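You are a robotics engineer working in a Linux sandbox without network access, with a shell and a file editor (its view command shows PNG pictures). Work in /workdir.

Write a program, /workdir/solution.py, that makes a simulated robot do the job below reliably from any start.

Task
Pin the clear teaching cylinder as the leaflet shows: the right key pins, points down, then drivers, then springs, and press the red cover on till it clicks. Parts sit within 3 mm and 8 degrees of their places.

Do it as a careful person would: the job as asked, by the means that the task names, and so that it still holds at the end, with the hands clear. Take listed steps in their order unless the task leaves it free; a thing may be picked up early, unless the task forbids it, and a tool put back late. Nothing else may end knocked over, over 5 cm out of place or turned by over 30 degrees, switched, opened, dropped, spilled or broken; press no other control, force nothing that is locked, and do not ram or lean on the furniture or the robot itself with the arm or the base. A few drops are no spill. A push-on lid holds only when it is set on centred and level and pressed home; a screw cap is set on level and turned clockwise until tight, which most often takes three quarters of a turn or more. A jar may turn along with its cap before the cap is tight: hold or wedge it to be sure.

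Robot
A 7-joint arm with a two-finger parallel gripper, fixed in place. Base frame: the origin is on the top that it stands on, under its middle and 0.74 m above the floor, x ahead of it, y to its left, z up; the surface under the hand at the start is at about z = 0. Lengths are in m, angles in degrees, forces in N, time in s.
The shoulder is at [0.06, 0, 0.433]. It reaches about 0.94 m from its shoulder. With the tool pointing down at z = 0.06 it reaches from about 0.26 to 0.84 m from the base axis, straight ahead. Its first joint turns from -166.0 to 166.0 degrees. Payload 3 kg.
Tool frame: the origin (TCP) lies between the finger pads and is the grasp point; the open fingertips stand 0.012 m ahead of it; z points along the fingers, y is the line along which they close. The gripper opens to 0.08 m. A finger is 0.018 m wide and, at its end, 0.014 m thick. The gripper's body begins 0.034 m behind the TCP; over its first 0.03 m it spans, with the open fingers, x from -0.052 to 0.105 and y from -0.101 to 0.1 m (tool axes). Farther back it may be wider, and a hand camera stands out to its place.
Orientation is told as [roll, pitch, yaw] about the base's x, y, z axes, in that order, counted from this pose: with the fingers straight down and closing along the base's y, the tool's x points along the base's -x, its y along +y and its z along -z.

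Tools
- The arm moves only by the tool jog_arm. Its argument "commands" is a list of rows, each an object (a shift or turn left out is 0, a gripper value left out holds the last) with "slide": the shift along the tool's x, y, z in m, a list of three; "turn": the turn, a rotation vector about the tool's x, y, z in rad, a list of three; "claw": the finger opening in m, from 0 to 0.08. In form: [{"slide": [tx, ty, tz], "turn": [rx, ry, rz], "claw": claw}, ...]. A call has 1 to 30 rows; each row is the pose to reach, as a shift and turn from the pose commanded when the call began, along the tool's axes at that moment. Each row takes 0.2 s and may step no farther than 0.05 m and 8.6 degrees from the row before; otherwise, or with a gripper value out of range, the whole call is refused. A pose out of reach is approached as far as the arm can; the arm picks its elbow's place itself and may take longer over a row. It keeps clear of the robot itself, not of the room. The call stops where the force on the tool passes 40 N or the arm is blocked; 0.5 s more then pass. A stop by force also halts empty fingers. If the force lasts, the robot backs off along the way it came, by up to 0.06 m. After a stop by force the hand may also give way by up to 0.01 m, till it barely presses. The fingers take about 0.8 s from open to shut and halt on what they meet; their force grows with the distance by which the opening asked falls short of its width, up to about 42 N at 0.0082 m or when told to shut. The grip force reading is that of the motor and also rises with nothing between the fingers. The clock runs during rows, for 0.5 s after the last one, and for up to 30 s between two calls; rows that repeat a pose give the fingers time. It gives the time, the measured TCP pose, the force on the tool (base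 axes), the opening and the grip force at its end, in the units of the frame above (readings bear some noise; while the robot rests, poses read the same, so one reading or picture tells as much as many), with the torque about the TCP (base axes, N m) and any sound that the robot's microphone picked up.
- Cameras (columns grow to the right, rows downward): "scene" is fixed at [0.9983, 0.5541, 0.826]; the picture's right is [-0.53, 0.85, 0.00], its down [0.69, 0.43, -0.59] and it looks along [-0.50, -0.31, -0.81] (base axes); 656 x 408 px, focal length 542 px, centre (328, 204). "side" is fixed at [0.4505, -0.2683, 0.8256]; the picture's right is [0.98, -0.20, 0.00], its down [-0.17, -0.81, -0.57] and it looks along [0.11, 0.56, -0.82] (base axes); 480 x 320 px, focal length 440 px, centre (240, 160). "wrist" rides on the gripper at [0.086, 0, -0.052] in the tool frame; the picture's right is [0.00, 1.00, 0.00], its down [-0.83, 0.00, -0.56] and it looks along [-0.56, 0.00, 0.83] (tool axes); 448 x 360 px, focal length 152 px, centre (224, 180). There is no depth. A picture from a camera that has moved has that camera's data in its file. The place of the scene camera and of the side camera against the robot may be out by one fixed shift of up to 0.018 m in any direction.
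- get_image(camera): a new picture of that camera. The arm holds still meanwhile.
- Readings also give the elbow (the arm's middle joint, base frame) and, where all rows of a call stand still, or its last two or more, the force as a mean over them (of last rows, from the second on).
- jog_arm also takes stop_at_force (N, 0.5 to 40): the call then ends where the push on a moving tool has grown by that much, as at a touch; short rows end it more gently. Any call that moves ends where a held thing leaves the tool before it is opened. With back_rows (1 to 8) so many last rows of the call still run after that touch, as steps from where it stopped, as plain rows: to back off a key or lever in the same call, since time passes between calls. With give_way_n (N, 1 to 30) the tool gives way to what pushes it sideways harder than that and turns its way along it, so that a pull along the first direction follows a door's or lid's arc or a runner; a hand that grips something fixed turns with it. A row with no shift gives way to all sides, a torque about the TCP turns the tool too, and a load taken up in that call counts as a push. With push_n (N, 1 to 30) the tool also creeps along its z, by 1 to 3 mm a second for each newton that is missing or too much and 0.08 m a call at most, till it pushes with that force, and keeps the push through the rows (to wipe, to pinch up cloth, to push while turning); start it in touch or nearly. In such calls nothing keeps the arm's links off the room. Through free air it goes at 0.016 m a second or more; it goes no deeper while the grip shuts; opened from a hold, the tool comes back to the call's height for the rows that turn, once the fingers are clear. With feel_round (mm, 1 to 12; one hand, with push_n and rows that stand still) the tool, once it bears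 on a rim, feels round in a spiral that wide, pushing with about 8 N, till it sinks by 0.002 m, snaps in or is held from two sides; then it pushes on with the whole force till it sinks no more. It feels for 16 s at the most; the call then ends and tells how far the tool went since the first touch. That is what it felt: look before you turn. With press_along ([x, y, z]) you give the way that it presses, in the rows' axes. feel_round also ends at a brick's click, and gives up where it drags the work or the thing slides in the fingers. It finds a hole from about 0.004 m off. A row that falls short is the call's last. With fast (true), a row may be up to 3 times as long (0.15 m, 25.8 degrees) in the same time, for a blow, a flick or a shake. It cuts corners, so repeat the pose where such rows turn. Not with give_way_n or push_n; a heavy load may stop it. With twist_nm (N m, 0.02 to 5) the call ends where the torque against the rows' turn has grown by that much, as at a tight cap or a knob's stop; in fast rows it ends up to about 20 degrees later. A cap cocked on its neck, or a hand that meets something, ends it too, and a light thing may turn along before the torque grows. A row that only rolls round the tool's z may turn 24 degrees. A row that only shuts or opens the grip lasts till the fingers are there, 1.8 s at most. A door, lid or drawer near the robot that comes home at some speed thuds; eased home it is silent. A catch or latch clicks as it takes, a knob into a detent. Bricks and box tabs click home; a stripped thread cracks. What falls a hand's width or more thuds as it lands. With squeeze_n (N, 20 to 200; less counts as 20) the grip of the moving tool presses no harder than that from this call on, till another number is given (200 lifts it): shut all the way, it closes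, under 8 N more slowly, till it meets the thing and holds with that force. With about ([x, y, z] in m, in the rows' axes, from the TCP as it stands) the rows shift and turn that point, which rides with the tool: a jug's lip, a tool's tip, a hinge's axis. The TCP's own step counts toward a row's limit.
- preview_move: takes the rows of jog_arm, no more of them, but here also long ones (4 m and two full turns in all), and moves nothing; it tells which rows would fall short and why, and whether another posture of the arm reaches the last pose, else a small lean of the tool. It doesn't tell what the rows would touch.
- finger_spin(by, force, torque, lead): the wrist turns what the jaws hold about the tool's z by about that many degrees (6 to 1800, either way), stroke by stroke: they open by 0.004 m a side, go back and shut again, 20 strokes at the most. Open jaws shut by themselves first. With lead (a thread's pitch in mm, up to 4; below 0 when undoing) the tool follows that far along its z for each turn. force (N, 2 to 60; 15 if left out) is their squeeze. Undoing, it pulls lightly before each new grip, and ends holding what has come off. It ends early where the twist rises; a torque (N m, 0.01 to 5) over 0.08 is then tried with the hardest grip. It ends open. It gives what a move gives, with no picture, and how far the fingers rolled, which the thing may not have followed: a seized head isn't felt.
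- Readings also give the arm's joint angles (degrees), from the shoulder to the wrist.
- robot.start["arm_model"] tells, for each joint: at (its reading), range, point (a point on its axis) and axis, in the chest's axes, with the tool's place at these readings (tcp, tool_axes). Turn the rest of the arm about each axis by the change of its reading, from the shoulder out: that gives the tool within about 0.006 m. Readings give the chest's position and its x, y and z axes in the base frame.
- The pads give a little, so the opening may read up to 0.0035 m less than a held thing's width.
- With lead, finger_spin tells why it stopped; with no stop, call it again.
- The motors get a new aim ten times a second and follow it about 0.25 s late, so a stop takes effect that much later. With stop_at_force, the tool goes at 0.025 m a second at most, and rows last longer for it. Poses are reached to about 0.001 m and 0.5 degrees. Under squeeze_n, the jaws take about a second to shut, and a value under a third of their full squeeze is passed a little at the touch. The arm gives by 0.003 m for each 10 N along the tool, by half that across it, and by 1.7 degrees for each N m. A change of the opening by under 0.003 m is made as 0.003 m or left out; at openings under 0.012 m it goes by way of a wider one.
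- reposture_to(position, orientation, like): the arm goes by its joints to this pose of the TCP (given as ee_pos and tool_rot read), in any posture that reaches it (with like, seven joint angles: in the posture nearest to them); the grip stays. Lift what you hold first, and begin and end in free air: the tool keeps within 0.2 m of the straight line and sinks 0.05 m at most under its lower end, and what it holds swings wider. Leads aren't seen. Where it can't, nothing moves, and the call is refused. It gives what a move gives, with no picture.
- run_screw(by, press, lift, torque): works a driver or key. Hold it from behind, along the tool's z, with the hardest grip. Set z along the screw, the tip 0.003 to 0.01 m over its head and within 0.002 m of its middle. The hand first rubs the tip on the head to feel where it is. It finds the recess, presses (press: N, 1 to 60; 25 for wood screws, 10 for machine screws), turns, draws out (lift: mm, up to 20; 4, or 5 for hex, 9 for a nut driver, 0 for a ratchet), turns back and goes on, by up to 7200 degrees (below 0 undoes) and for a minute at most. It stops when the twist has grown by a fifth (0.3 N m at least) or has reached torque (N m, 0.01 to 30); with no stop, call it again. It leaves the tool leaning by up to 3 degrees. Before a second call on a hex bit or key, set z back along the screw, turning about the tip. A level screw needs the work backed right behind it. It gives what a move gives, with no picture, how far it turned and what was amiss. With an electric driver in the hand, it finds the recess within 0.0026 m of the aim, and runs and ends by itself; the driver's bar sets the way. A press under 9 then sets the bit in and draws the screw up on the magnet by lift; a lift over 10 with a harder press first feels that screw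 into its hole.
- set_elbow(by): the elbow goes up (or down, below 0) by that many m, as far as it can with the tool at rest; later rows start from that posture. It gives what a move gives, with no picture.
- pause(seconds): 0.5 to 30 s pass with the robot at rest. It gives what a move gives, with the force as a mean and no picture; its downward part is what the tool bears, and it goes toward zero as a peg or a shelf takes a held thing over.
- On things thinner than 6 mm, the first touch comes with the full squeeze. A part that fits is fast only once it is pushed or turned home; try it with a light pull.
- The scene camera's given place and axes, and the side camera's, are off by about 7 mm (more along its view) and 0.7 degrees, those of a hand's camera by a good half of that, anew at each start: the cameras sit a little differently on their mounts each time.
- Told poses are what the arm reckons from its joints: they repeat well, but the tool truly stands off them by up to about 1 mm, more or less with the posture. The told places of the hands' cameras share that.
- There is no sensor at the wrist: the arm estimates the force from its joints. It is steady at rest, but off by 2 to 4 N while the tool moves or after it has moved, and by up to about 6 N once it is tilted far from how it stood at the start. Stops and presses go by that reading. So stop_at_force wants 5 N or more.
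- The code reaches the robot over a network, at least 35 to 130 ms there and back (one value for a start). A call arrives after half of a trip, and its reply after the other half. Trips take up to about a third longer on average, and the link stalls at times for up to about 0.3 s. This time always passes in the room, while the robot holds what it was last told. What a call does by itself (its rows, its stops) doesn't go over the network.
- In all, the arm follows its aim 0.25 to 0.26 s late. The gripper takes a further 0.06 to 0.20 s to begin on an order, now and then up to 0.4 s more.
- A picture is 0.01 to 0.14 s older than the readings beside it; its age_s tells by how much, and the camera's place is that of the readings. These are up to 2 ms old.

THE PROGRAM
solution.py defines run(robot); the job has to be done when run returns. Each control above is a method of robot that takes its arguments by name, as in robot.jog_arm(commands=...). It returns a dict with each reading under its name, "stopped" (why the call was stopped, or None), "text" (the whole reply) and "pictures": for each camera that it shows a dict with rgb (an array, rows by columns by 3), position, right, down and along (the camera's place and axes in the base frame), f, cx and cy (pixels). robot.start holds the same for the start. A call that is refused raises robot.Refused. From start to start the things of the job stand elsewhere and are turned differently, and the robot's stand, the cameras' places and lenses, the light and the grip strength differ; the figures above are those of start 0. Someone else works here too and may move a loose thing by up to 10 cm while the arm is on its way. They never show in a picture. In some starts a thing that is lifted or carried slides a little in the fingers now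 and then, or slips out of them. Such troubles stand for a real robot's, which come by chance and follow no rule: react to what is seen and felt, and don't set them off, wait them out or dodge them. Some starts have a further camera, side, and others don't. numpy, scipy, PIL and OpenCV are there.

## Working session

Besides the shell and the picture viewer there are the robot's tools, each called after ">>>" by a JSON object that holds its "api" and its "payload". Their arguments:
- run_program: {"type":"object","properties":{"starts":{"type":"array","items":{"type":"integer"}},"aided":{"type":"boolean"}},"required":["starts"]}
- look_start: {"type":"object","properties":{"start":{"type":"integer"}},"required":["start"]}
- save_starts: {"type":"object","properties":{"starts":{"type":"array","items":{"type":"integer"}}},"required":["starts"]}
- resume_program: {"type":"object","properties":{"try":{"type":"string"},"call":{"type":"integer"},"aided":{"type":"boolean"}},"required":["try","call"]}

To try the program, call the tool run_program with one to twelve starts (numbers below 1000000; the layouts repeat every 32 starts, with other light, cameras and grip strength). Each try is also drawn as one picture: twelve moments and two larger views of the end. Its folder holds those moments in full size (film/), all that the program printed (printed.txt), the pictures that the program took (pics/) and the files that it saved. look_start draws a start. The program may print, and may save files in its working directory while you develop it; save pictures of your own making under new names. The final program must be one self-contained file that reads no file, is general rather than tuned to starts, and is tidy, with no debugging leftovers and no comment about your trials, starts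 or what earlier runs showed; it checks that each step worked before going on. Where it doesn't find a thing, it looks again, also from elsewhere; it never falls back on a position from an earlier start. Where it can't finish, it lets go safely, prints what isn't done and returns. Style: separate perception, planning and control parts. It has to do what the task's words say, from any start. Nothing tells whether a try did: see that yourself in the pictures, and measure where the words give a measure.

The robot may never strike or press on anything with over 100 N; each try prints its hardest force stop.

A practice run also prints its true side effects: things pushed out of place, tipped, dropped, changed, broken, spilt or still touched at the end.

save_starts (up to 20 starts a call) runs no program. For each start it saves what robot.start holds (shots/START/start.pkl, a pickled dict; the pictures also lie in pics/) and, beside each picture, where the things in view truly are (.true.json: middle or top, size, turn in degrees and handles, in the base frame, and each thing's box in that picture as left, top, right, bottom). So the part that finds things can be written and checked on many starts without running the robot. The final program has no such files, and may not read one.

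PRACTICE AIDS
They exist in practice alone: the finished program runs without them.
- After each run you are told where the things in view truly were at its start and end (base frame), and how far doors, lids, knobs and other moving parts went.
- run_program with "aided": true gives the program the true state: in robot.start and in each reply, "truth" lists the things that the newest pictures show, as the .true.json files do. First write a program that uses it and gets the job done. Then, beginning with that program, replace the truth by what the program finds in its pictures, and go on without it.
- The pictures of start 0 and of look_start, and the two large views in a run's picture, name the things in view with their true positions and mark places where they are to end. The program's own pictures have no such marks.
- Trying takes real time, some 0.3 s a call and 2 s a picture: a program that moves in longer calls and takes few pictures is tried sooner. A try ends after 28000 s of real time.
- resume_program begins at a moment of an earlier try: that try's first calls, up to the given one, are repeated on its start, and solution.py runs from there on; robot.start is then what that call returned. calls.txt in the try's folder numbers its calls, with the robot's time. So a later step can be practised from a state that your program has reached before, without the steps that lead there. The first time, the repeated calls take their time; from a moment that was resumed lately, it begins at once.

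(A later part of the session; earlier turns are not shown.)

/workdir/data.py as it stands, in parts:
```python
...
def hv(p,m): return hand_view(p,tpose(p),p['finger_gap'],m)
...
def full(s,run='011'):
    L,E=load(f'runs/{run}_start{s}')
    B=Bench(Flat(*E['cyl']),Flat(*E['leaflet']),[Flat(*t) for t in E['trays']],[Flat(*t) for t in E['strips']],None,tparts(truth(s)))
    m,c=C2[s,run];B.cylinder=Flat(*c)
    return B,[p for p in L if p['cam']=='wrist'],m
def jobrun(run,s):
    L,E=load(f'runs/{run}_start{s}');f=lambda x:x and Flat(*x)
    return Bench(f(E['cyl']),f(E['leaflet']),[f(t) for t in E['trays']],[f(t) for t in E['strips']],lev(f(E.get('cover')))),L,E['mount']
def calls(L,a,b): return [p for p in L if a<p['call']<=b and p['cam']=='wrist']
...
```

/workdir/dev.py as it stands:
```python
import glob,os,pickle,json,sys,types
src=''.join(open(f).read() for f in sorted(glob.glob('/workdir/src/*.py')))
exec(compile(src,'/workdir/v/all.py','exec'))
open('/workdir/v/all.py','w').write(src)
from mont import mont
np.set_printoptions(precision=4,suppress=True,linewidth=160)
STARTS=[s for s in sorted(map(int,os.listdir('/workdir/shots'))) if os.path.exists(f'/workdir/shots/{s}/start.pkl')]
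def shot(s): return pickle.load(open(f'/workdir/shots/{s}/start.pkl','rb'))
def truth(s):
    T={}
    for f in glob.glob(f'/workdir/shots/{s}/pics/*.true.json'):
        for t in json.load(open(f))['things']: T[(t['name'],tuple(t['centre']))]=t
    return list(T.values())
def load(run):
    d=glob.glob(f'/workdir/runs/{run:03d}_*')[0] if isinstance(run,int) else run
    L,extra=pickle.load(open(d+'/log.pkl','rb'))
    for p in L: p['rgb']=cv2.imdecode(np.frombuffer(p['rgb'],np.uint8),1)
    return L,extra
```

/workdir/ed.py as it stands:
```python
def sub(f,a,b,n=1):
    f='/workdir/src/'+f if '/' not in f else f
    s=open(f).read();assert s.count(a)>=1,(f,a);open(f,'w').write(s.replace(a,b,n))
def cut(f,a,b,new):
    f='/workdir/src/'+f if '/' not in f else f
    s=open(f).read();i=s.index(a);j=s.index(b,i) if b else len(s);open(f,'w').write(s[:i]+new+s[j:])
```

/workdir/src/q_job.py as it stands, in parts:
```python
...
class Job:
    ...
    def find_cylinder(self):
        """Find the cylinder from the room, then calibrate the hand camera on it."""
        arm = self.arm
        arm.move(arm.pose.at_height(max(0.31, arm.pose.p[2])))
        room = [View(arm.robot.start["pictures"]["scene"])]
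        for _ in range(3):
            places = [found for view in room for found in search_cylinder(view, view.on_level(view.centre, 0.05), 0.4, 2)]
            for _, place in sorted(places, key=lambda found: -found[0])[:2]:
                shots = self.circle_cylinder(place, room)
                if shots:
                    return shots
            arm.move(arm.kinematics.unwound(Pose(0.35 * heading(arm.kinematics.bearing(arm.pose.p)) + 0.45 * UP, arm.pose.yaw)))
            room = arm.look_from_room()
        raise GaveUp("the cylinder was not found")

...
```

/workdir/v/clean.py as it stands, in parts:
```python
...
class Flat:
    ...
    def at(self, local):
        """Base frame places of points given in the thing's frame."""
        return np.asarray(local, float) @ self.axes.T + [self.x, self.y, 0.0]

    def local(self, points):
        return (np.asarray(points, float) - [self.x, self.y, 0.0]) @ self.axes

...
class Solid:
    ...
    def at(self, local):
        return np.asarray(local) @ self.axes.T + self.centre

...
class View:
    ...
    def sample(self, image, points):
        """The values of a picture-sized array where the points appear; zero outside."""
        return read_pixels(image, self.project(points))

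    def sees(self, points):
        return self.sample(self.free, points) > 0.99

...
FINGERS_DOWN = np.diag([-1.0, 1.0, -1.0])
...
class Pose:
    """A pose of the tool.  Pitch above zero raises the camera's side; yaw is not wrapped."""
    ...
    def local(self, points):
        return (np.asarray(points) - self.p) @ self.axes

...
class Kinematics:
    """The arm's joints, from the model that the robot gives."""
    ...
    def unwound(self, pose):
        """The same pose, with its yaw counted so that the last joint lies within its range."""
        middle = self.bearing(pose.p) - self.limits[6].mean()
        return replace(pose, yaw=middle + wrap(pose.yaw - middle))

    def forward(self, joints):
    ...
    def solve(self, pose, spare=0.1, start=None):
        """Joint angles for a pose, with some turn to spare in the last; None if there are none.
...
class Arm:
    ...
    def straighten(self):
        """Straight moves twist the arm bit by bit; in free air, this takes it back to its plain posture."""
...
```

```bash
cd /workdir; cat data.py rep.py; ls shots
```

```text
from dev import *
def tpose(p): r,pi,y=np.radians(p['tool_rot']);return Pose(np.array(p['ee_pos']),y,pi,r)
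def hv(p,m): return hand_view(p,tpose(p),p['finger_gap'],m)
C=pickle.load(open('v/cals.pkl','rb'));F=pickle.load(open('v/fix.pkl','rb'))
C2=pickle.load(open('v/cals2.pkl','rb')) if os.path.exists('v/cals2.pkl') else {}
def tpart(t):
    k=t['name'].split()[0];k={'brass':'driver','pin':'spring'}.get(k,k)
    p=Part(k,np.array(t['centre']),score=1.)
    if t['tilt']>20: p.axis=heading(np.radians(t["yaw"]+90))
    return p
def tparts(T): return [tpart(t) for t in T if 'cover' not in t['name']]
def lev(p): return p and Solid(p.at([0,0,.008]),p.axes)
def survey(s):
    d,m,c=C[s];f=F[s];L,_=load(d)
    B=Bench(Flat(*c),Flat(*f['leaflet']),[Flat(*t) for t in f['trays']],[Flat(*t) for t in f['strips']],lev(Flat(*f['cover'])),tparts(truth(s)))
    W=[p for p in L if p['cam']=='wrist']
    V=[hv(p,m) for p in W]
    return B,V,W
def decoys(B):
    t=B.trays[0]
    if t.local([B.cylinder.x,B.cylinder.y,0])[1]<0: t=t.reversed()
    return [Part('orange',t.at([-.066,.027,.004+.0095])),Part('pink',t.at([.044,-.022,.004+.0185]))]
def full(s,run='011'):
    L,E=load(f'runs/{run}_start{s}')
    B=Bench(Flat(*E['cyl']),Flat(*E['leaflet']),[Flat(*t) for t in E['trays']],[Flat(*t) for t in E['strips']],None,tparts(truth(s)))
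    m,c=C2[s,run];B.cylinder=Flat(*c)
    return B,[p for p in L if p['cam']=='wrist'],m
def jobrun(run,s):
    L,E=load(f'runs/{run}_start{s}');f=lambda x:x and Flat(*x)
    return Bench(f(E['cyl']),f(E['leaflet']),[f(t) for t in E['trays']],[f(t) for t in E['strips']],lev(f(E.get('cover')))),L,E['mount']
def calls(L,a,b): return [p for p in L if a<p['call']<=b and p['cam']=='wrist']
def draw(v,parts,half=45,at=None):
    im=np.clip(v.rgb,0,255).astype(np.uint8);k=4;im=cv2.resize(im,None,fx=k,fy=k,interpolation=cv2.INTER_CUBIC)
    for p,c in zip(parts,((255,0,255),(0,255,0),(0,255,255))):
        pts=p.solid.at(p.corners()) if isinstance(p,Part) else p.at(COVER_CORNERS)
        cv2.polylines(im,[cv2.convexHull(((v.project(pts)+.5)*k).round().astype(np.int32))],True,c)
    x,y=(v.project(parts[0].centre if at is None else at)*k).astype(int);h=half*k
    im=cv2.copyMakeBorder(im,h,h,h,h,cv2.BORDER_CONSTANT);return im[max(y,0):y+2*h,max(x,0):x+2*h]
import sys,re,glob
# compact report of a run: rep.py 012 [start]
for d in sorted(glob.glob(f'runs/{sys.argv[1]}_start'+(sys.argv[2] if sys.argv[2:] else '*'))):
    o=open(d+'/out.txt').read().split('\n');sp=open(d+'/spy.txt').read().split('\n')
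    c=lambda r:sum(bool(re.search(r,l)) for l in o)
    print(d[5:],'fill',c(r'^fill'),'feel',c('bear_down'),'survey',c(r'^ *survey'),'appNone',c('approach .*-> None'),'pickNone',c('take .*-> None'),'insF',c('insert .*-> False'),'isinF',c('is_in .*-> False'),'travelF',c('travel .*-> False'),'moveF',c(' move .*-> False'),'elbow',sum(' set ' in l[:9] for l in sp),'heard',[(l.split()[0],re.findall(r'heard: (\w+)',l)[0]) for l in sp if 'heard' in l],'hard',re.findall(r'(\d+), the hardest at (\d+)',''.join(sp))[-1:],'left',[l.split()[0] for l in sp if re.search('slid|slip|left the|leaves',l)],[l for l in o if 'Error' in l or 'GaveUp:' in l])
0
1
10
11
12
13
14
15
16
17
18
19
2
20
21
3
38
4
5
7
8
9
```

```bash
cd /workdir; cat > t81.py <<'E'
from data import *
import glob
for s in sorted(int(os.path.basename(d)) for d in glob.glob('shots/*')):
    st=pickle.load(open(f'shots/{s}/start.pkl','rb'))
    K=Kinematics(st);r,p,y=np.radians(st['tool_rot']);P=K.unwound(Pose(np.array(st['ee_pos']),y,p,r))
    q=K.solve(P,0.0)
    print(s,st['ee_pos'],st['tool_rot'],st['joint angles'],None if q is None else np.degrees(q).round(0).tolist())
print(np.degrees(K.limits).round(0).tolist())
E
python3 t81.py; ls shots/17 shots/17/pics; ls runs/025_start49
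```

```text
0 [0.5069, 0.2375, 0.3048] [0.0, 0.0, 0.0] [26.9, 3.4, 1.0, 134.9, -0.2, 41.7, 28.1] [28.0, 3.0, -0.0, 135.0, -0.0, 42.0, 28.0]
1 [0.2616, -0.4406, 0.2772] [0.0, 0.0, 0.1] [-64.4, 3.5, -1.1, 139.9, 0.1, 36.6, -65.6] [-65.0, 3.0, -0.0, 140.0, 0.0, 37.0, -66.0]
2 [0.3339, 0.299, 0.3473] [0.0, 0.0, -0.1] [45.1, -17.7, 2.5, 151.3, 1.0, 46.5, 46.8] [48.0, -18.0, 0.0, 151.0, 0.0, 46.0, 48.0]
3 [0.2748, 0.4475, 0.3069] [0.0, 0.0, 0.0] [63.7, 1.7, 0.7, 136.7, 0.0, 41.6, 64.3] [64.0, 2.0, 0.0, 137.0, 0.0, 42.0, 64.0]
4 [0.2935, 0.3159, 0.3728] [0.0, 0.0, 0.0] [52.6, -22.7, 0.9, 151.6, 0.4, 51.1, 53.2] [54.0, -23.0, -0.0, 152.0, -0.0, 51.0, 54.0]
5 [0.3497, 0.4029, 0.3161] [0.0, 0.0, 0.0] [54.0, 0.7, 0.2, 136.3, 0.0, 42.9, 54.3] [54.0, 1.0, -0.0, 136.0, 0.0, 43.0, 54.0]
7 [0.5247, 0.0159, 0.3461] [0.0, -0.1, 0.0] [0.4, -7.4, 1.5, 140.8, 0.3, 46.5, 1.7] [2.0, -7.0, -0.0, 141.0, -0.0, 46.0, 2.0]
8 [0.3109, 0.3712, 0.381] [0.0, 0.0, 0.0] [54.7, -13.5, 1.3, 141.5, 0.4, 51.9, 55.7] [56.0, -13.0, 0.0, 141.0, 0.0, 52.0, 56.0]
9 [0.2851, -0.2603, 0.377] [0.0, 0.0, 0.2] [-48.6, -33.0, -0.6, 159.0, -0.5, 54.0, -49.0] [-49.0, -33.0, -0.0, 159.0, 0.0, 54.0, -49.0]
10 [0.2706, 0.3623, 0.3025] [0.0, 0.0, 0.1] [59.1, -9.9, 0.8, 151.3, 0.3, 38.6, 59.6] [60.0, -10.0, 0.0, 151.0, 0.0, 39.0, 60.0]
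11 [-0.1168, 0.4429, 0.3669] [0.0, 0.0, 0.0] [67.3, -10.2, 43.9, 137.2, 9.1, 50.6, 104.9] [112.0, -7.0, 0.0, 137.0, 0.0, 50.0, 112.0]
12 [0.4736, -0.0336, 0.3823] [0.0, 0.0, 0.0] [-4.7, -19.5, 0.0, 147.1, 0.0, 52.3, -4.6] [-5.0, -19.0, -0.0, 147.0, -0.0, 52.0, -5.0]
13 [-0.0866, 0.5525, 0.3648] [0.0, 0.0, 0.0] [125.9, 8.7, -21.7, 118.5, 4.0, 53.5, 102.1] [105.0, 8.0, 0.0, 119.0, 0.0, 53.0, 105.0]
14 [0.5289, 0.0441, 0.2993] [0.0, 0.0, 0.0] [4.1, -1.3, 1.3, 141.9, 0.0, 39.4, 5.3] [5.0, -1.0, 0.0, 142.0, 0.0, 39.0, 5.0]
15 [0.1588, -0.4333, 0.3781] [0.0, 0.0, 0.0] [-76.2, -13.8, -0.9, 142.3, -0.3, 51.5, -77.0] [-77.0, -14.0, -0.0, 142.0, 0.0, 51.0, -77.0]
16 [0.4694, -0.1206, 0.309] [-0.1, 0.0, 0.0] [20.8, -11.8, -38.1, 149.4, -11.4, 40.5, -8.0] [-16.0, -9.0, -0.0, 150.0, -0.0, 40.0, -16.0]
17 [-0.1549, 0.4864, 0.3381] [0.0, 0.0, 0.1] [126.0, 4.0, -12.3, 128.4, 1.2, 47.7, 112.9] [114.0, 4.0, -0.0, 128.0, 0.0, 48.0, 114.0]
18 [0.4799, 0.1103, 0.295] [0.0, 0.0, 0.1] [11.9, -6.4, 2.9, 148.8, 0.5, 37.6, 14.3] [15.0, -6.0, -0.0, 149.0, -0.0, 38.0, 15.0]
19 [0.2729, 0.2873, 0.3768] [0.0, 0.0, 0.0] [52.4, -30.1, 1.0, 156.9, 0.7, 53.2, 52.9] [53.0, -30.0, 0.0, 157.0, -0.0, 53.0, 53.0]
20 [0.3443, 0.2142, 0.3705] [0.0, 0.0, 0.0] [34.2, -29.9, 2.9, 157.7, 1.8, 52.2, 35.6] [37.0, -30.0, 0.0, 158.0, -0.0, 52.0, 37.0]
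21 [0.3652, 0.2954, 0.3671] [0.0, 0.0, 0.0] [42.0, -16.3, 2.1, 146.6, 0.8, 49.7, 43.5] [44.0, -16.0, 0.0, 147.0, 0.0, 50.0, 44.0]
38 [0.3439, -0.3364, 0.2975] [0.0, 0.0, 0.1] [-49.8, -5.8, -0.1, 147.7, 0.0, 38.1, -50.0] [-50.0, -6.0, -0.0, 148.0, -0.0, 38.0, -50.0]
[[-164.0, 164.0], [-99.0, 99.0], [-164.0, 164.0], [6.0, 174.0], [-164.0, 164.0], [-33.0, 179.0], [-209.0, 119.0]]
shots/17:
pics
start.pkl

shots/17/pics:
000_scene.json
000_scene.png
000_scene.true.json
000_side.json
000_side.png
000_side.true.json
000_wrist.json
000_wrist.png
000_wrist.true.json
calls.txt
film
film.png
log.pkl
out.txt
pics
printed.txt
solution.py
spy.txt
```

```bash
cd /workdir; cat > t82.py <<'E'
from data import *
st=pickle.load(open(f'shots/17/start.pkl','rb'))
K=Kinematics(st)
q0=np.radians([48.8, -52.3, 68.5, 157.5, 55.8, 63.0, 72.1])
P=K.unwound(Pose(np.array([-0.0782, 0.327, 0.3102]),0.0))
q1=K.solve(P,0.0);print(np.degrees(q1).round())
for q in np.linspace(q0,q1,7):
    tcp,tool,pts,_=K.forward(q);print(tcp.round(3),Rotation.from_matrix(tool@FINGERS_DOWN).as_euler('xyz',degrees=True).round(),'elbow',pts[3].round(3))
E
python3 t82.py; cat runs/025_start49/printed.txt | head -20
```

```text
[113. -22.  -0. 162.   0.  40. 113.]
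[-0.079  0.327  0.31 ] [0. 0. 0.] elbow [-0.15  -0.124  0.65 ]
[-0.086  0.325  0.343] [2. 1. 1.] elbow [-0.102 -0.139  0.68 ]
[-0.087  0.324  0.361] [3. 2. 0.] elbow [-0.053 -0.14   0.706]
[-0.085  0.325  0.366] [3. 3. 0.] elbow [-0.008 -0.128  0.726]
[-0.082  0.327  0.357] [ 2.  3. -0.] elbow [ 0.031 -0.106  0.741]
[-0.08   0.328  0.338] [ 1.  2. -0.] elbow [ 0.06  -0.075  0.751]
[-0.078  0.327  0.31 ] [ 0.  0. -0.] elbow [ 0.077 -0.041  0.757]
Stopped: the cylinder was not found. Not done: green in chamber 1, red in chamber 2, purple in chamber 3, yellow in chamber 4, blue in chamber 5, driver in chamber 1, driver in chamber 2, driver in chamber 3, driver in chamber 4, driver in chamber 5, spring in chamber 1, spring in chamber 2, spring in chamber 3, spring in chamber 4, spring in chamber 5, the cover.
```

View /workdir/runs/025_start49/film.png

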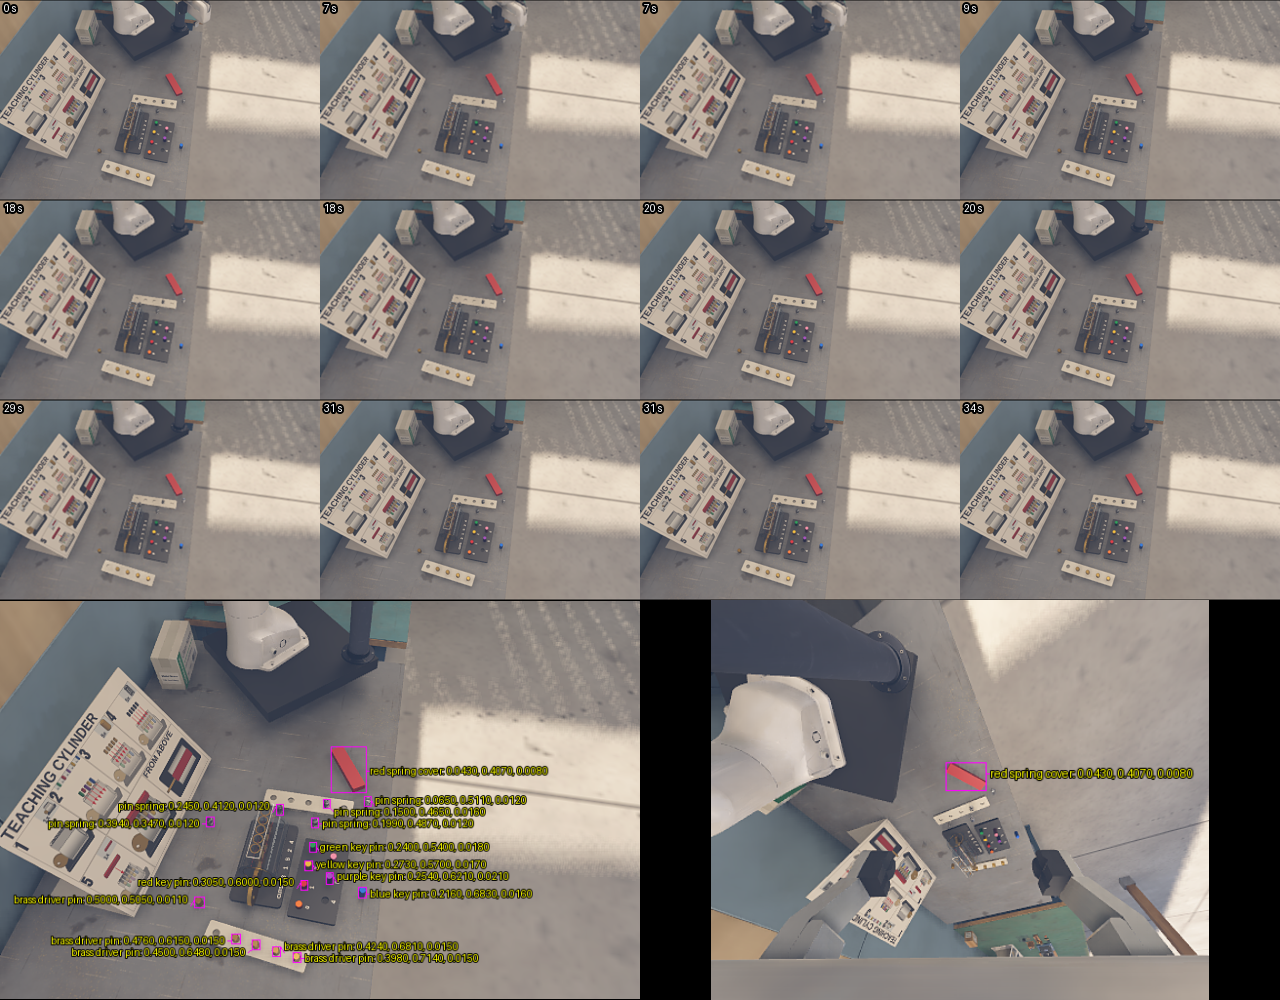

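```bash
cd /workdir; python3 - <<'E'
from ed import *
sub('src/q_job.py',"""        for _ in range(3):
            places = [found""","""        for _ in range(3):
            arm.straighten()
            places = [found""")
E
grep -n "cover" runs/025_start51/out.txt | cut -c1-260 | sed -n 1,60p | grep -v survey | head -50
```

```text
150:   approach_cover #387-390 P(658.8 501.6 17.6|20 -10 0) 0.0480 -> P(659.0 501.2 17.6|20 -10 0) S(660.3 501.6 8.2|0.0 0.2 20.1) true [0.66, 0.501, 0.008] yaw 20.0 tilt 0 z [0.0, 0.016]
153:  take_cover #387-393 opt[None P(658.8 501.6 17.6|20 -10 0) g48] -> None
155: move_cover #387-395 -> None
158: find_cover #395-413 -> None S(655.9 504.6 7.4|-0.1 0.1 173.2) true [0.656, 0.504, 0.008] yaw -7.0 tilt 180 z [0.0, 0.016]
159:   approach_cover #413-416 P(654.5 504.8 16.7|-7 -10 0) 0.0480 -> P(654.8 503.9 17.6|-7 -10 0) S(656.2 503.7 8.2|-0.1 0.2 173.2) true [0.656, 0.504, 0.008] yaw -7.0 tilt 180 z [0.0, 0.016]
162:  take_cover #413-419 opt[None P(654.5 504.8 16.7|-7 -10 0) g48] -> None
165: move_cover #413-424 -> None
168: find_cover #424-443 -> None S(652.5 484.8 8.4|-0.1 0.1 172.7) true [0.653, 0.484, 0.008] yaw -7.0 tilt 180 z [0.0, 0.016]
169:   approach_cover #443-446 P(652.5 484.8 16.4|-7 0 0) 0.0480 -> P(652.7 484.3 16.5|-7 0 0) S(652.7 484.3 8.5|-0.1 0.0 172.6) true [0.653, 0.484, 0.008] yaw -7.0 tilt 180 z [0.0, 0.016]
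170:  take_cover #443-449 opt[None P(652.5 484.8 16.4|-7 0 0) g48] -> S(0.2 0.4 7.7|179.9 0.4 -0.1)
171:   see_held_cover #451-451 -> S(0.0 0.1 8.1|179.9 0.4 -0.1)  on cyl S(0.5 -56.8 171.8|-0.2 -0.1 -179.8) S(484.4 239.5 171.8|-0.2 -0.1 -135.0) true [0.484, 0.239, 0.172] yaw 45.0 tilt 180 z [0.163, 0.18]
174:   see_held_cover #455-455 -> S(-0.0 0.0 8.3|179.8 0.3 -0.1)  on cyl S(0.8 -0.1 136.1|0.1 0.1 -179.8) S(445.2 279.7 136.1|0.1 0.1 -135.2) true [0.445, 0.28, 0.136] yaw 45.0 tilt 180 z [0.128, 0.144]
176:   see_held_cover #457-457 -> S(-0.0 0.0 8.3|179.9 0.3 0.1)  on cyl S(1.5 -2.0 136.0|0.1 0.1 179.2) S(447.0 278.9 136.0|0.1 0.1 -136.3) true [0.447, 0.278, 0.136] yaw 44.0 tilt 180 z [0.128, 0.144]
177:   see_held_cover #460-460 -> S(-0.0 0.0 8.3|179.9 0.4 0.1)  on cyl S(-0.5 -55.2 171.7|0.1 -0.2 180.0) S(482.9 239.5 171.7|0.1 -0.2 -135.5) true [0.483, 0.239, 0.172] yaw 45.0 tilt 180 z [0.163, 0.18]
180:   see_held_cover #464-464 -> S(-0.0 0.0 8.4|179.9 0.3 0.1)  on cyl S(1.2 -0.3 136.1|0.1 -0.0 -180.0) S(445.2 279.4 136.1|0.1 -0.0 -135.5) true [0.445, 0.279, 0.136] yaw 45.0 tilt 180 z [0.128, 0.144]
182:   see_held_cover #466-466 -> S(0.1 0.0 8.4|179.9 0.3 0.1)  on cyl S(2.7 -1.5 135.7|0.1 0.1 -179.5) S(447.1 279.7 135.7|0.1 0.1 -135.0) true [0.447, 0.279, 0.136] yaw 45.0 tilt 180 z [0.128, 0.144]
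183:   see_held_cover #469-469 -> S(0.1 0.0 8.3|179.9 0.4 0.1)  on cyl S(0.3 -55.7 171.8|0.1 -0.1 -180.0) S(483.4 239.3 171.8|0.1 -0.1 -135.5) true [0.483, 0.239, 0.172] yaw 45.0 tilt 180 z [0.164, 0.18]
186:   see_held_cover #473-473 -> S(0.0 0.0 8.4|179.9 0.2 0.1)  on cyl S(0.1 0.5 136.1|0.1 0.2 180.0) S(443.7 279.5 136.1|0.1 0.2 -135.5) true [0.444, 0.279, 0.136] yaw 45.0 tilt 180 z [0.128, 0.144]
188:   see_held_cover #475-475 -> S(0.0 0.0 8.4|179.9 0.2 0.1)  on cyl S(2.1 5.3 136.1|0.1 0.1 180.0) S(441.8 284.3 136.1|0.1 0.1 -135.5) true [0.441, 0.284, 0.136] yaw 45.0 tilt 180 z [0.128, 0.144]
189:   see_held_cover #478-478 -> S(0.0 0.0 8.3|179.9 0.2 0.1)  on cyl S(0.1 -55.1 172.0|0.1 0.1 180.0) S(482.7 239.9 172.0|0.1 0.1 -135.5) true [0.482, 0.24, 0.172] yaw 44.0 tilt 180 z [0.164, 0.18]
192:   see_held_cover #482-482 -> S(0.0 0.0 8.4|179.9 0.2 0.1)  on cyl S(0.5 -0.4 136.1|0.2 0.1 179.7) S(444.7 279.0 136.1|0.2 0.1 -135.8) true [0.444, 0.279, 0.136] yaw 44.0 tilt 180 z [0.128, 0.144]
194:   see_held_cover #484-484 -> S(0.1 -0.0 8.4|179.9 0.3 0.1)  on cyl S(-5.6 0.2 136.0|0.1 0.1 179.6) S(439.9 275.1 136.0|0.1 0.1 -135.9) true [0.44, 0.275, 0.136] yaw 44.0 tilt 180 z [0.128, 0.144]
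195:   see_held_cover #487-487 -> S(0.0 0.0 8.3|179.9 0.2 0.1)  on cyl S(1.0 -55.2 171.5|-0.1 -0.2 -179.6) S(483.5 240.3 171.5|-0.1 -0.2 -135.1) true [0.483, 0.24, 0.171] yaw 45.0 tilt 180 z [0.163, 0.18]
198:   see_held_cover #491-491 -> S(0.0 0.0 8.4|179.9 0.2 0.1)  on cyl S(0.5 -0.3 136.2|0.3 0.1 -179.7) S(444.8 279.0 136.2|0.3 0.1 -135.2) true [0.444, 0.279, 0.136] yaw 45.0 tilt 180 z [0.128, 0.144]
200:   see_held_cover #493-493 -> S(0.1 0.0 8.3|179.9 0.2 0.1)  on cyl S(-5.5 0.7 136.1|0.2 0.1 -179.7) S(439.7 275.6 136.1|0.2 0.1 -135.2) true [0.439, 0.275, 0.136] yaw 45.0 tilt 180 z [0.128, 0.144]
201:   see_held_cover #496-496 -> S(0.0 0.0 8.3|179.9 0.2 0.1)  on cyl S(0.0 -55.2 172.0|-0.3 0.2 179.9) S(482.9 239.5 172.0|-0.3 0.2 -135.6) true [0.483, 0.239, 0.172] yaw 44.0 tilt 180 z [0.164, 0.18]
204:   see_held_cover #500-500 -> S(0.0 0.0 8.4|179.9 0.2 0.1)  on cyl S(0.5 -0.4 135.9|-0.1 0.2 -179.6) S(444.6 278.9 135.9|-0.1 0.2 -135.1) true [0.444, 0.279, 0.136] yaw 45.0 tilt 180 z [0.128, 0.144]
206:   see_held_cover #502-502 -> S(0.1 0.0 8.3|179.9 0.1 0.1)  on cyl S(2.1 5.4 136.2|-0.2 0.2 -179.7) S(441.7 284.2 136.2|-0.2 0.2 -135.2) true [0.441, 0.284, 0.136] yaw 45.0 tilt 180 z [0.128, 0.144]
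207:  seat_cover #449-502 S(0.2 0.4 7.7|179.9 0.4 -0.1) -> None
209: move_cover #443-508 -> None
212: find_cover #508-527 -> None S(652.5 484.3 8.8|0.2 -0.1 172.4)
213:   approach_cover #527-531 P(652.5 484.3 16.8|-8 0 0) 0.0480 -> P(652.9 484.6 16.4|-8 0 0) S(652.9 484.6 8.4|0.2 -0.0 172.4)
214:  take_cover #527-534 opt[None P(652.5 484.3 16.8|-8 0 0) g48] -> S(0.4 0.4 8.0|-179.6 0.0 -0.1)
215:   see_held_cover #536-536 -> S(0.3 0.1 8.2|-179.7 -0.0 -0.0)  on cyl S(-0.3 -56.2 170.7|-0.1 0.1 -180.0) S(483.2 238.6 170.7|-0.1 0.1 -135.5) true [0.483, 0.238, 0.171] yaw 45.0 tilt 180 z [0.162, 0.179]
218:   see_held_cover #540-540 -> S(0.3 0.0 8.3|-179.7 -0.1 -0.0)  on cyl S(0.2 -0.2 136.1|-0.1 0.2 -180.0) S(444.4 279.0 136.1|-0.1 0.2 -135.5) true [0.444, 0.279, 0.136] yaw 44.0 tilt 180 z [0.128, 0.144]
220:   see_held_cover #542-542 -> S(0.2 0.0 8.3|-179.7 0.5 0.0)  on cyl S(0.3 -2.3 136.2|0.1 0.1 179.1) S(446.0 277.6 136.2|0.1 0.1 -136.4) true [0.445, 0.277, 0.136] yaw 43.0 tilt 180 z [0.128, 0.144]
221:   see_held_cover #546-546 -> S(0.3 0.0 8.3|-179.7 0.5 0.1)  on cyl S(0.4 -54.8 172.4|0.2 -0.2 180.0) S(482.8 240.2 172.4|0.2 -0.2 -135.6) true [0.482, 0.24, 0.172] yaw 44.0 tilt 180 z [0.164, 0.181]
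224:   see_held_cover #550-550 -> S(0.3 0.0 8.3|-179.6 0.5 0.1)  on cyl S(0.1 -0.4 136.1|-0.3 0.1 179.9) S(444.6 278.8 136.1|-0.3 0.1 -135.6) true [0.444, 0.278, 0.136] yaw 44.0 tilt 180 z [0.128, 0.144]
226:   see_held_cover #552-552 -> S(0.3 -0.0 8.4|-179.6 0.6 0.0)  on cyl S(-0.2 0.8 136.0|-0.1 0.1 179.2) S(443.5 279.4 136.0|-0.1 0.1 -136.3) true [0.443, 0.279, 0.136] yaw 44.0 tilt 180 z [0.128, 0.144]
227:   see_held_cover #555-555 -> S(0.3 -0.0 8.3|-179.6 0.6 0.0)  on cyl S(0.1 -54.3 170.9|0.1 -0.4 -179.9) S(482.4 240.2 170.9|0.1 -0.4 -135.3) true [0.482, 0.24, 0.171] yaw 45.0 tilt 180 z [0.163, 0.18]
230:   see_held_cover #559-559 -> S(0.3 -0.0 8.4|-179.6 0.5 0.1)  on cyl S(0.3 -0.3 136.1|0.2 0.1 180.0) S(444.5 279.2 136.1|0.2 0.1 -135.6) true [0.444, 0.279, 0.136] yaw 44.0 tilt 180 z [0.128, 0.144]
232:   see_held_cover #561-561 -> S(0.4 -0.0 8.3|-179.6 0.4 0.1)  on cyl S(-4.6 2.2 136.1|0.3 0.2 180.0) S(439.3 277.5 136.1|0.3 0.2 -135.6) true [0.439, 0.277, 0.136] yaw 44.0 tilt 180 z [0.128, 0.144]
233:   see_held_cover #564-564 -> S(0.3 -0.0 8.3|-179.6 0.5 0.1)  on cyl S(0.5 -55.2 172.2|0.2 0.0 180.0) S(483.1 240.0 172.2|0.2 0.0 -135.6) true [0.483, 0.24, 0.172] yaw 44.0 tilt 180 z [0.164, 0.18]
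236:   see_held_cover #568-568 -> S(0.3 -0.0 8.3|-179.7 0.5 0.1)  on cyl S(0.9 -0.1 135.9|0.1 0.2 -179.7) S(444.9 279.3 135.9|0.1 0.2 -135.2) true [0.445, 0.279, 0.136] yaw 45.0 tilt 180 z [0.128, 0.144]
238:   see_held_cover #570-570 -> S(0.3 0.0 8.4|-179.7 0.3 0.1)  on cyl S(2.1 5.3 136.2|-0.1 0.2 -179.7) S(442.0 284.1 136.2|-0.1 0.2 -135.2) true [0.442, 0.284, 0.136] yaw 45.0 tilt 180 z [0.128, 0.144]
239:   see_held_cover #573-573 -> S(0.3 0.0 8.3|-179.7 0.4 0.1)  on cyl S(0.2 -55.0 171.8|0.4 -0.2 179.7) S(482.8 239.7 171.8|0.4 -0.2 -135.8) true [0.483, 0.239, 0.172] yaw 44.0 tilt 180 z [0.164, 0.181]
242:   see_held_cover #577-577 -> S(0.3 -0.0 8.4|-179.7 0.3 0.1)  on cyl S(-0.1 0.5 136.1|0.0 0.2 -179.7) S(443.7 279.4 136.1|0.0 0.2 -135.3) true [0.444, 0.279, 0.136] yaw 45.0 tilt 180 z [0.128, 0.144]
244:   see_held_cover #579-579 -> S(0.4 -0.0 8.3|-179.7 0.5 0.1)  on cyl S(2.5 6.3 136.1|0.2 0.2 -179.8) S(441.5 285.3 136.1|0.2 0.2 -135.4) true [0.441, 0.285, 0.136] yaw 45.0 tilt 180 z [0.128, 0.144]
245:   see_held_cover #582-582 -> S(0.4 0.0 8.3|-179.7 0.6 0.1)  on cyl S(-0.3 -54.7 171.6|0.0 -0.0 179.8) S(482.3 239.8 171.6|0.0 -0.0 -135.8) true [0.482, 0.24, 0.172] yaw 44.0 tilt 180 z [0.163, 0.18]
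248:   see_held_cover #586-586 -> S(0.4 -0.0 8.3|-179.7 0.6 0.1)  on cyl S(-0.1 0.0 136.1|0.2 0.1 179.8) S(444.3 279.0 136.1|0.2 0.1 -135.8) true [0.444, 0.279, 0.136] yaw 44.0 tilt 180 z [0.128, 0.144]
```

```bash
cd /workdir; cat > t83.py <<'E'
from data import *
B,L,m=jobrun('025',51)
ims=[]
for a,b in((387,390),(413,416),(443,446),(450,451)):
    p=calls(L,a,b)[-1];v=hv(p,m)
    ims.append(cv2.resize(v.rgb.astype(np.uint8),None,fx=1.5,fy=1.5,interpolation=cv2.INTER_CUBIC))
cv2.imwrite('v/o.png',np.vstack([np.hstack(ims[:2]),np.hstack(ims[2:])])[...,::-1])
E
python3 t83.py; sed -n 388,396p runs/025_start51/spy.txt | cut -c1-330;  sed -n 416,425p runs/025_start51/spy.txt | cut -c1-330
```

```text
388 jog put_cover_on/move_cover/take_cover/approach_cover/hover/travel/move 648.9 [0.6596, 0.5007, 0.1791] [-0.3, -9.8, 20.3] [0.2, 0.1, -0.3] 0.0483 [34.1, 56.5, 9.0, 71.6, -15.6, 43.8, 28.7] 
389 jog put_cover_on/move_cover/take_cover/approach_cover/hover/travel/move 650.5 [0.6592, 0.5023, 0.0536] [0.2, -10.3, 20.1] [1.0, 1.4, 0.9] 0.0483 [35.6, 72.9, 7.2, 61.0, -16.0, 37.4, 29.0] 
390 img 92 put_cover_on/move_cover/take_cover/approach_cover
391 jog put_cover_on/move_cover/take_cover/lower/move 653.6 [0.6589, 0.5008, 0.0175] [-0.2, -9.9, 20.1] [1.3, 1.2, 0.9] 0.0483 [36.3, 79.2, 6.7, 54.4, -15.7, 38.0, 28.6] {'stop_at_force': 8}
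392 jog put_cover_on/move_cover/take_cover 654.7 [0.6588, 0.5008, 0.0176] [-0.2, -9.9, 20.2] [1.3, 1.1, 0.8] 0.0322 [36.3, 79.2, 6.7, 54.4, -15.7, 38.0, 28.6] {'squeeze_n': 200}
393 jog put_cover_on/move_cover/take_cover/lift/move 656.6 [0.6587, 0.5009, 0.1573] [-0.2, -10.0, 20.1] [0.8, -0.1, 0.3] 0.0 [34.8, 58.7, 7.9, 71.1, -15.0, 42.0, 28.7]  stopped in row 6: the held thing left the tool; the commanded pose is now the measured one
394 jog put_cover_on/move_cover/let_go 658.0 [0.6588, 0.5012, 0.1574] [-0.2, -9.9, 20.2] [0.7, -0.4, 0.0] 0.0482 [34.8, 58.8, 7.9, 70.9, -15.0, 42.1, 28.6] 
395 jog put_cover_on/move_cover/let_go/rise/move 658.9 [0.6584, 0.5005, 0.1795] [-0.2, -9.9, 20.2] [0.3, 0.8, -0.1] 0.0482 [34.6, 56.1, 8.1, 72.3, -14.7, 43.3, 28.4] 
396 jog put_cover_on/find_cover/travel/move 661.3 [0.4442, 0.28, 0.1994] [0.0, 0.1, 44.8] [0.2, 0.9, 0.4] 0.0799 [14.8, 14.2, 19.7, 141.9, -11.2, 25.1, -0.7] 
416 img 101 put_cover_on/move_cover/take_cover/approach_cover
417 jog put_cover_on/move_cover/take_cover/lower/move 698.7 [0.6549, 0.5041, 0.0177] [0.4, -10.1, -6.9] [0.1, -0.4, 0.7] 0.048 [41.4, 80.3, -0.1, 51.2, -10.7, 42.0, 55.9] {'stop_at_force': 8}
418 jog put_cover_on/move_cover/take_cover 700.3 [0.6549, 0.5042, 0.0179] [0.3, -10.1, -6.9] [0.1, -0.3, 0.8] 0.0321 [41.4, 80.3, -0.1, 51.2, -10.7, 42.0, 55.9] {'squeeze_n': 200}
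419 jog put_cover_on/move_cover/take_cover/lift/move 702.5 [0.6552, 0.5038, 0.1794] [0.3, -10.1, -7.0] [0.0, 1.0, -0.9] 0.0081 [41.2, 57.0, 0.3, 69.5, -10.3, 47.0, 54.9]  heard: thud stopped in row 7: the held thing left the tool; the commanded pose is now the measured one
420 jog put_cover_on/move_cover/let_go/travel/move 703.6 [0.6551, 0.5038, 0.1802] [-0.1, -10.0, -6.9] [0.3, 0.5, 0.1] 0.0 [41.4, 57.1, 0.2, 69.0, -10.4, 47.8, 54.9] 
421 jog put_cover_on/move_cover/let_go/travel/move 705.2 [0.6541, 0.5039, 0.0523] [-0.1, -10.0, -6.9] [0.9, 0.5, -1.0] 0.0 [41.7, 74.0, -0.6, 57.5, -10.4, 42.4, 55.8] 
422 jog put_cover_on/move_cover/let_go/lower/move 708.1 [0.6552, 0.5045, 0.0299] [0.2, -10.0, -6.6] [0.2, 0.6, 2.3] 0.0 [41.6, 78.2, -0.5, 53.1, -10.2, 42.2, 55.3] {'stop_at_force': 5} stopped in row 12: the force on the tool changed by as much as was asked; the commanded po
423 jog put_cover_on/move_cover/let_go 709.3 [0.6549, 0.5042, 0.0301] [0.2, -10.0, -6.6] [0.8, 0.3, 0.9] 0.0482 [41.6, 78.1, -0.5, 53.4, -10.2, 42.1, 55.3] 
424 jog put_cover_on/move_cover/let_go/rise/move 710.9 [0.6548, 0.504, 0.1794] [0.2, -10.0, -6.6] [0.7, 0.0, -0.8] 0.0482 [41.5, 57.0, -0.1, 69.5, -9.8, 47.0, 54.3] 
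425 jog put_cover_on/find_cover/travel/move 713.2 [0.4444, 0.28, 0.1996] [0.1, -0.1, 44.8] [1.0, -0.5, -1.3] 0.0799 [17.5, 14.0, 17.2, 142.0, -9.6, 24.8, -1.9] 
```

View /workdir/v/o.png

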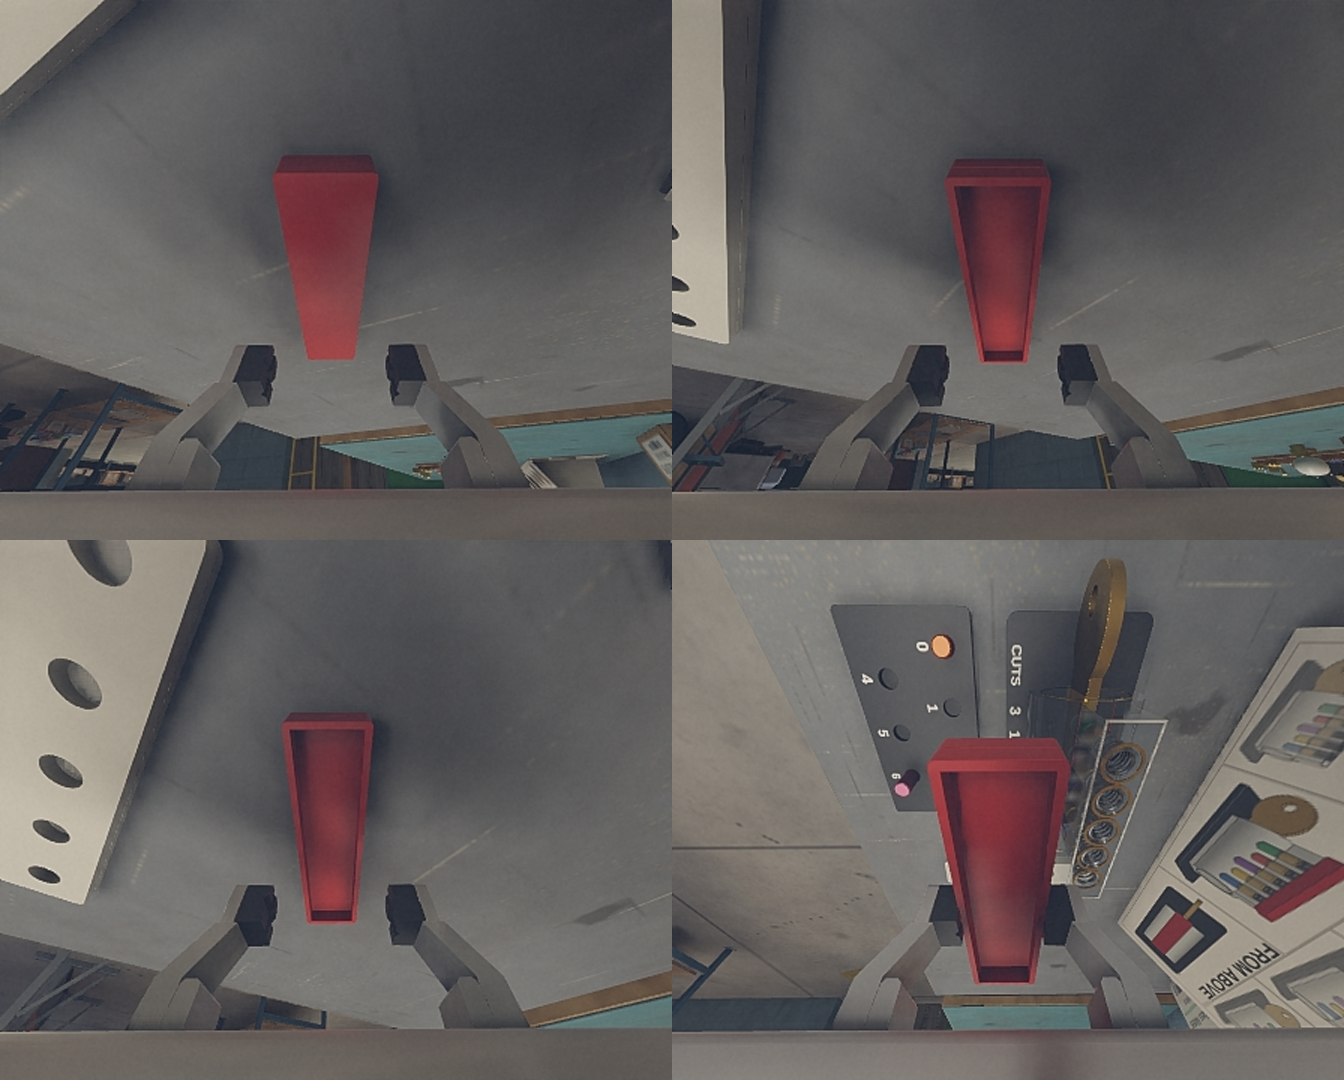

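```bash
cd /workdir; cat src/d_fix.py; grep -n "cover" src/f_parts.py; cat > t84.py <<'E'
from data import *
ims=[]
for run,s in (('024',1),('024',4),('024',11),('024',12),('025',32),('025',48),('025',50),('025',51),('025',52),('025',53),('025',70)):
    B,L,m=jobrun(run,s)
    V=[hv(p,m) for p in L if p['cam']=='wrist'][:13]
    xs,ys=np.meshgrid(np.arange(-.5,.5,.0025),np.arange(.25,-.4,-.0025))
    pts=B.cylinder.at(np.stack([xs,ys,0*xs],-1))
    best=np.full(xs.shape,9.);im=np.zeros(xs.shape+(3,),np.float32)
    for v in V:
        d=np.linalg.norm((pts-v.origin)[...,:2],axis=-1)/v.origin[2];ok=v.sees(pts)&(d<best)
        im[ok]=v.sample(v.rgb,pts)[ok];best[ok]=d[ok]
    im=im.astype(np.uint8).copy()
    P=lambda x,y:(int((x+.5)/.0025),int((.25-y)/.0025))
    cv2.rectangle(im,P(-.3,.07),P(.3,-.18),(0,255,0));cv2.putText(im,str(s),(5,15),0,.5,(255,255,0))
    b=B.cylinder.local([.06,0,0]);cv2.circle(im,P(*b[:2]),4,(255,0,255),-1)
    ims.append(im);print(s,b.round(2))
ims.append(0*im)
cv2.imwrite('v/o.png',np.vstack([np.hstack(ims[i:i+3]) for i in range(0,12,3)])[...,::-1])
E
python3 t84.py
```

```text
# ---- The leaflet, the tray and the strips -------------------------------------

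def on_leaflet(flat_points):
    """From (across, up from the middle) on the sheet to the leaflet's frame."""
    rise = flat_points[:, 1] + LEAFLET_SIZE[1] / 2
    return np.stack([flat_points[:, 0], rise * np.sin(LEAFLET_LEAN), rise * np.cos(LEAFLET_LEAN)], 1)


def find_leaflet(views, centre):
    """The place of the leaflet's lower edge: a pale sheet that faces the work."""
    rim, normals = rectangle_rim(LEAFLET_SIZE, 0.02, 0.02)
    papers = [cv2.morphologyEx(v.rgb[..., :2].mean(2), cv2.MORPH_CLOSE, np.ones((3, 3))) for v in views]

    def scores(places, band):
        cos, sin = np.cos(places[:, 2:]), np.sin(places[:, 2:])
        ends = []
        for local in (on_leaflet(rim - band * normals), on_leaflet(rim + band * normals)):
            ends.append(np.stack([places[:, :1] + cos * local[:, 0] - sin * local[:, 1],
                                  places[:, 1:2] + sin * local[:, 0] + cos * local[:, 1],
                                  local[:, 2] + 0 * cos], -1))
        total = 0.0
        for view, paper in zip(views, papers):
            inside, outside = (view.sample(paper, end) for end in ends)
            contrast = np.clip((inside - outside) / (inside + 1) / 0.2, -1, 1)
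            total = total + (contrast * view.sees(ends[0]) * view.sees(ends[1])).mean(1)
        return total

    steps = np.arange(-0.42, 0.421, 0.02)
    places = grid(steps, steps, np.radians(np.arange(0, 360, 6.0)))
    away = np.sum(places[:, :2] * np.c_[-np.sin(places[:, 2]), np.cos(places[:, 2])], 1)
    places = places[(away > 0.07) & (np.hypot(places[:, 0], places[:, 1]) < 0.42)] + [*centre[:2], 0]
    for band, keep in ((0.02, 12), (0.01, 4), (0.005, 1)):
        score = np.concatenate([scores(chunk, band) for chunk in np.array_split(places, len(places) // 5000 + 1)])
        best = places[np.argsort(-score)[:keep]]
        near = np.linspace(-band, band, 7)
        places = (best[:, None] + grid(near, near, near * 4)).reshape(-1, 3)
    return Flat(*best[0])


def leaflet_corners(place, margin=0.0):
    """The sheet's corners, with a margin on all sides but the lower."""
    signs = np.array([(-1, -1), (1, -1), (1, 1), (-1, 1)])
    return place.at(on_leaflet(signs * (LEAFLET_SIZE / 2 + margin) + [0, margin]))


def mosaic(views, chart, z):
    """The views' weighted median on a level plane, in which all that stands on it fades."""
    points = chart.points(z)
    colours = np.array([view.sample(view.rgb, points) for view in views])
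    weights = np.array([view.sees(points) * unit(points - view.origin)[..., 2] ** 4 for view in views])
    order = np.argsort(colours.mean(3), 0)
    shares = np.cumsum(np.take_along_axis(weights, order, 0), 0)
    middle = np.take_along_axis(order, (shares < shares[-1] / 2).sum(0)[None], 0)
    return np.take_along_axis(colours, middle[..., None], 0)[0], shares[-1] > 1e-3


def find_boards(chart, contrast, size, count):
    """(score, place) of the rectangles in which a chart is higher than on each of their sides."""
    rim, normals = rectangle_rim(size, 0.004, 0.006)
    sides = [(normals == normal).all(1) for normal in np.unique(normals, axis=0)]
    smooth = blur(contrast, 0.7)

    def score_at(yaw):
        steps = [chart.mean_over(smooth, (rim - 0.004 * normals)[side], yaw)
                 - chart.mean_over(smooth, (rim + 0.004 * normals)[side], yaw) for side in sides]
        return np.prod(np.maximum(steps, 0), 0) ** 0.25

    def blurriness(x):
        inside, outside = (chart.read(smooth, Flat(x[0], x[1], 10 * x[2]).at(rim + band * normals))
                           for band in (-0.002, 0.002))
        return -np.mean(inside - outside)

    boards = []
    for score, place in chart.best_places(score_at, np.radians(np.arange(0, 180, 3.0)), count, 0.07):
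        start = np.array([place.x, place.y, place.yaw / 10])
        x = minimize(blurriness, start, method="Nelder-Mead",
                     options={"initial_simplex": start + 0.002 * np.eye(4, 3), "xatol": 1e-4}).x
        boards.append((score, Flat(x[0], x[1], 10 * x[2])))
    return boards


def find_holders(views, cylinder):
    """The places of the dark tray and of the pale strips, as far as they are seen."""
    chart = Chart([cylinder.x, cylinder.y], 0.42, 0.003)
    rgb, seen = mosaic(views, chart, BOARD_Z)
    grey = rgb.mean(2) + 5
    tone = np.log(grey / np.median(grey[seen])) * seen
    off_plate = (np.abs(cylinder.local(chart.points(0))[..., :2] - [PLATE_X, 0]) > PLATE_SIZE / 2).any(2)
    trays = find_boards(chart, np.clip(-tone / 0.3, -1, 1) * off_plate, TRAY_SIZE, 1)
    strips = find_boards(chart, np.clip(tone / 0.4, -1, 1), STRIP_SIZE, 2)
    return [place for score, place in trays if score > 0.3], [place for score, place in strips if score > 0.3]


9:    """Mask the cylinder, the leaflet and the cover, through and past which no part is seen."""
18:    if bench.cover:
19:        view.hide(bench.cover.at(COVER_CORNERS * [1.04, 1.15, 1.2]))
143:    if kind == "red" and bench.cover and bench.cover.flat.covers(part.centre, COVER_SIZE + 0.03):
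144:        part.score *= 0.4  # it may be a corner of the cover
155:    if any(place.covers(part.centre, size) for place, size in bench.dark_boards) or part.leans:
168:            if len(near) >= min(2, len(views)) and not any(part.covers(spot) for part in parts):
170:                if part and not any(other.covers(part.centre) for other in parts):
178:        return part.yellowness - 100 * any(old.kind == "driver" and old.covers(part.centre) for old in bench.parts)
1 [-0.51  0.21  0.  ]
4 [-0.52  0.12  0.  ]
11 [-0.47  0.1   0.  ]
12 [-0.47  0.02  0.  ]
32 [-0.52  0.02  0.  ]
48 [-0.52  0.12  0.  ]
50 [-0.47  0.12  0.  ]
51 [-0.47  0.07  0.  ]
52 [0.47 0.17 0.  ]
53 [-0.57  0.02  0.  ]
70 [-0.46  0.12  0.  ]
```

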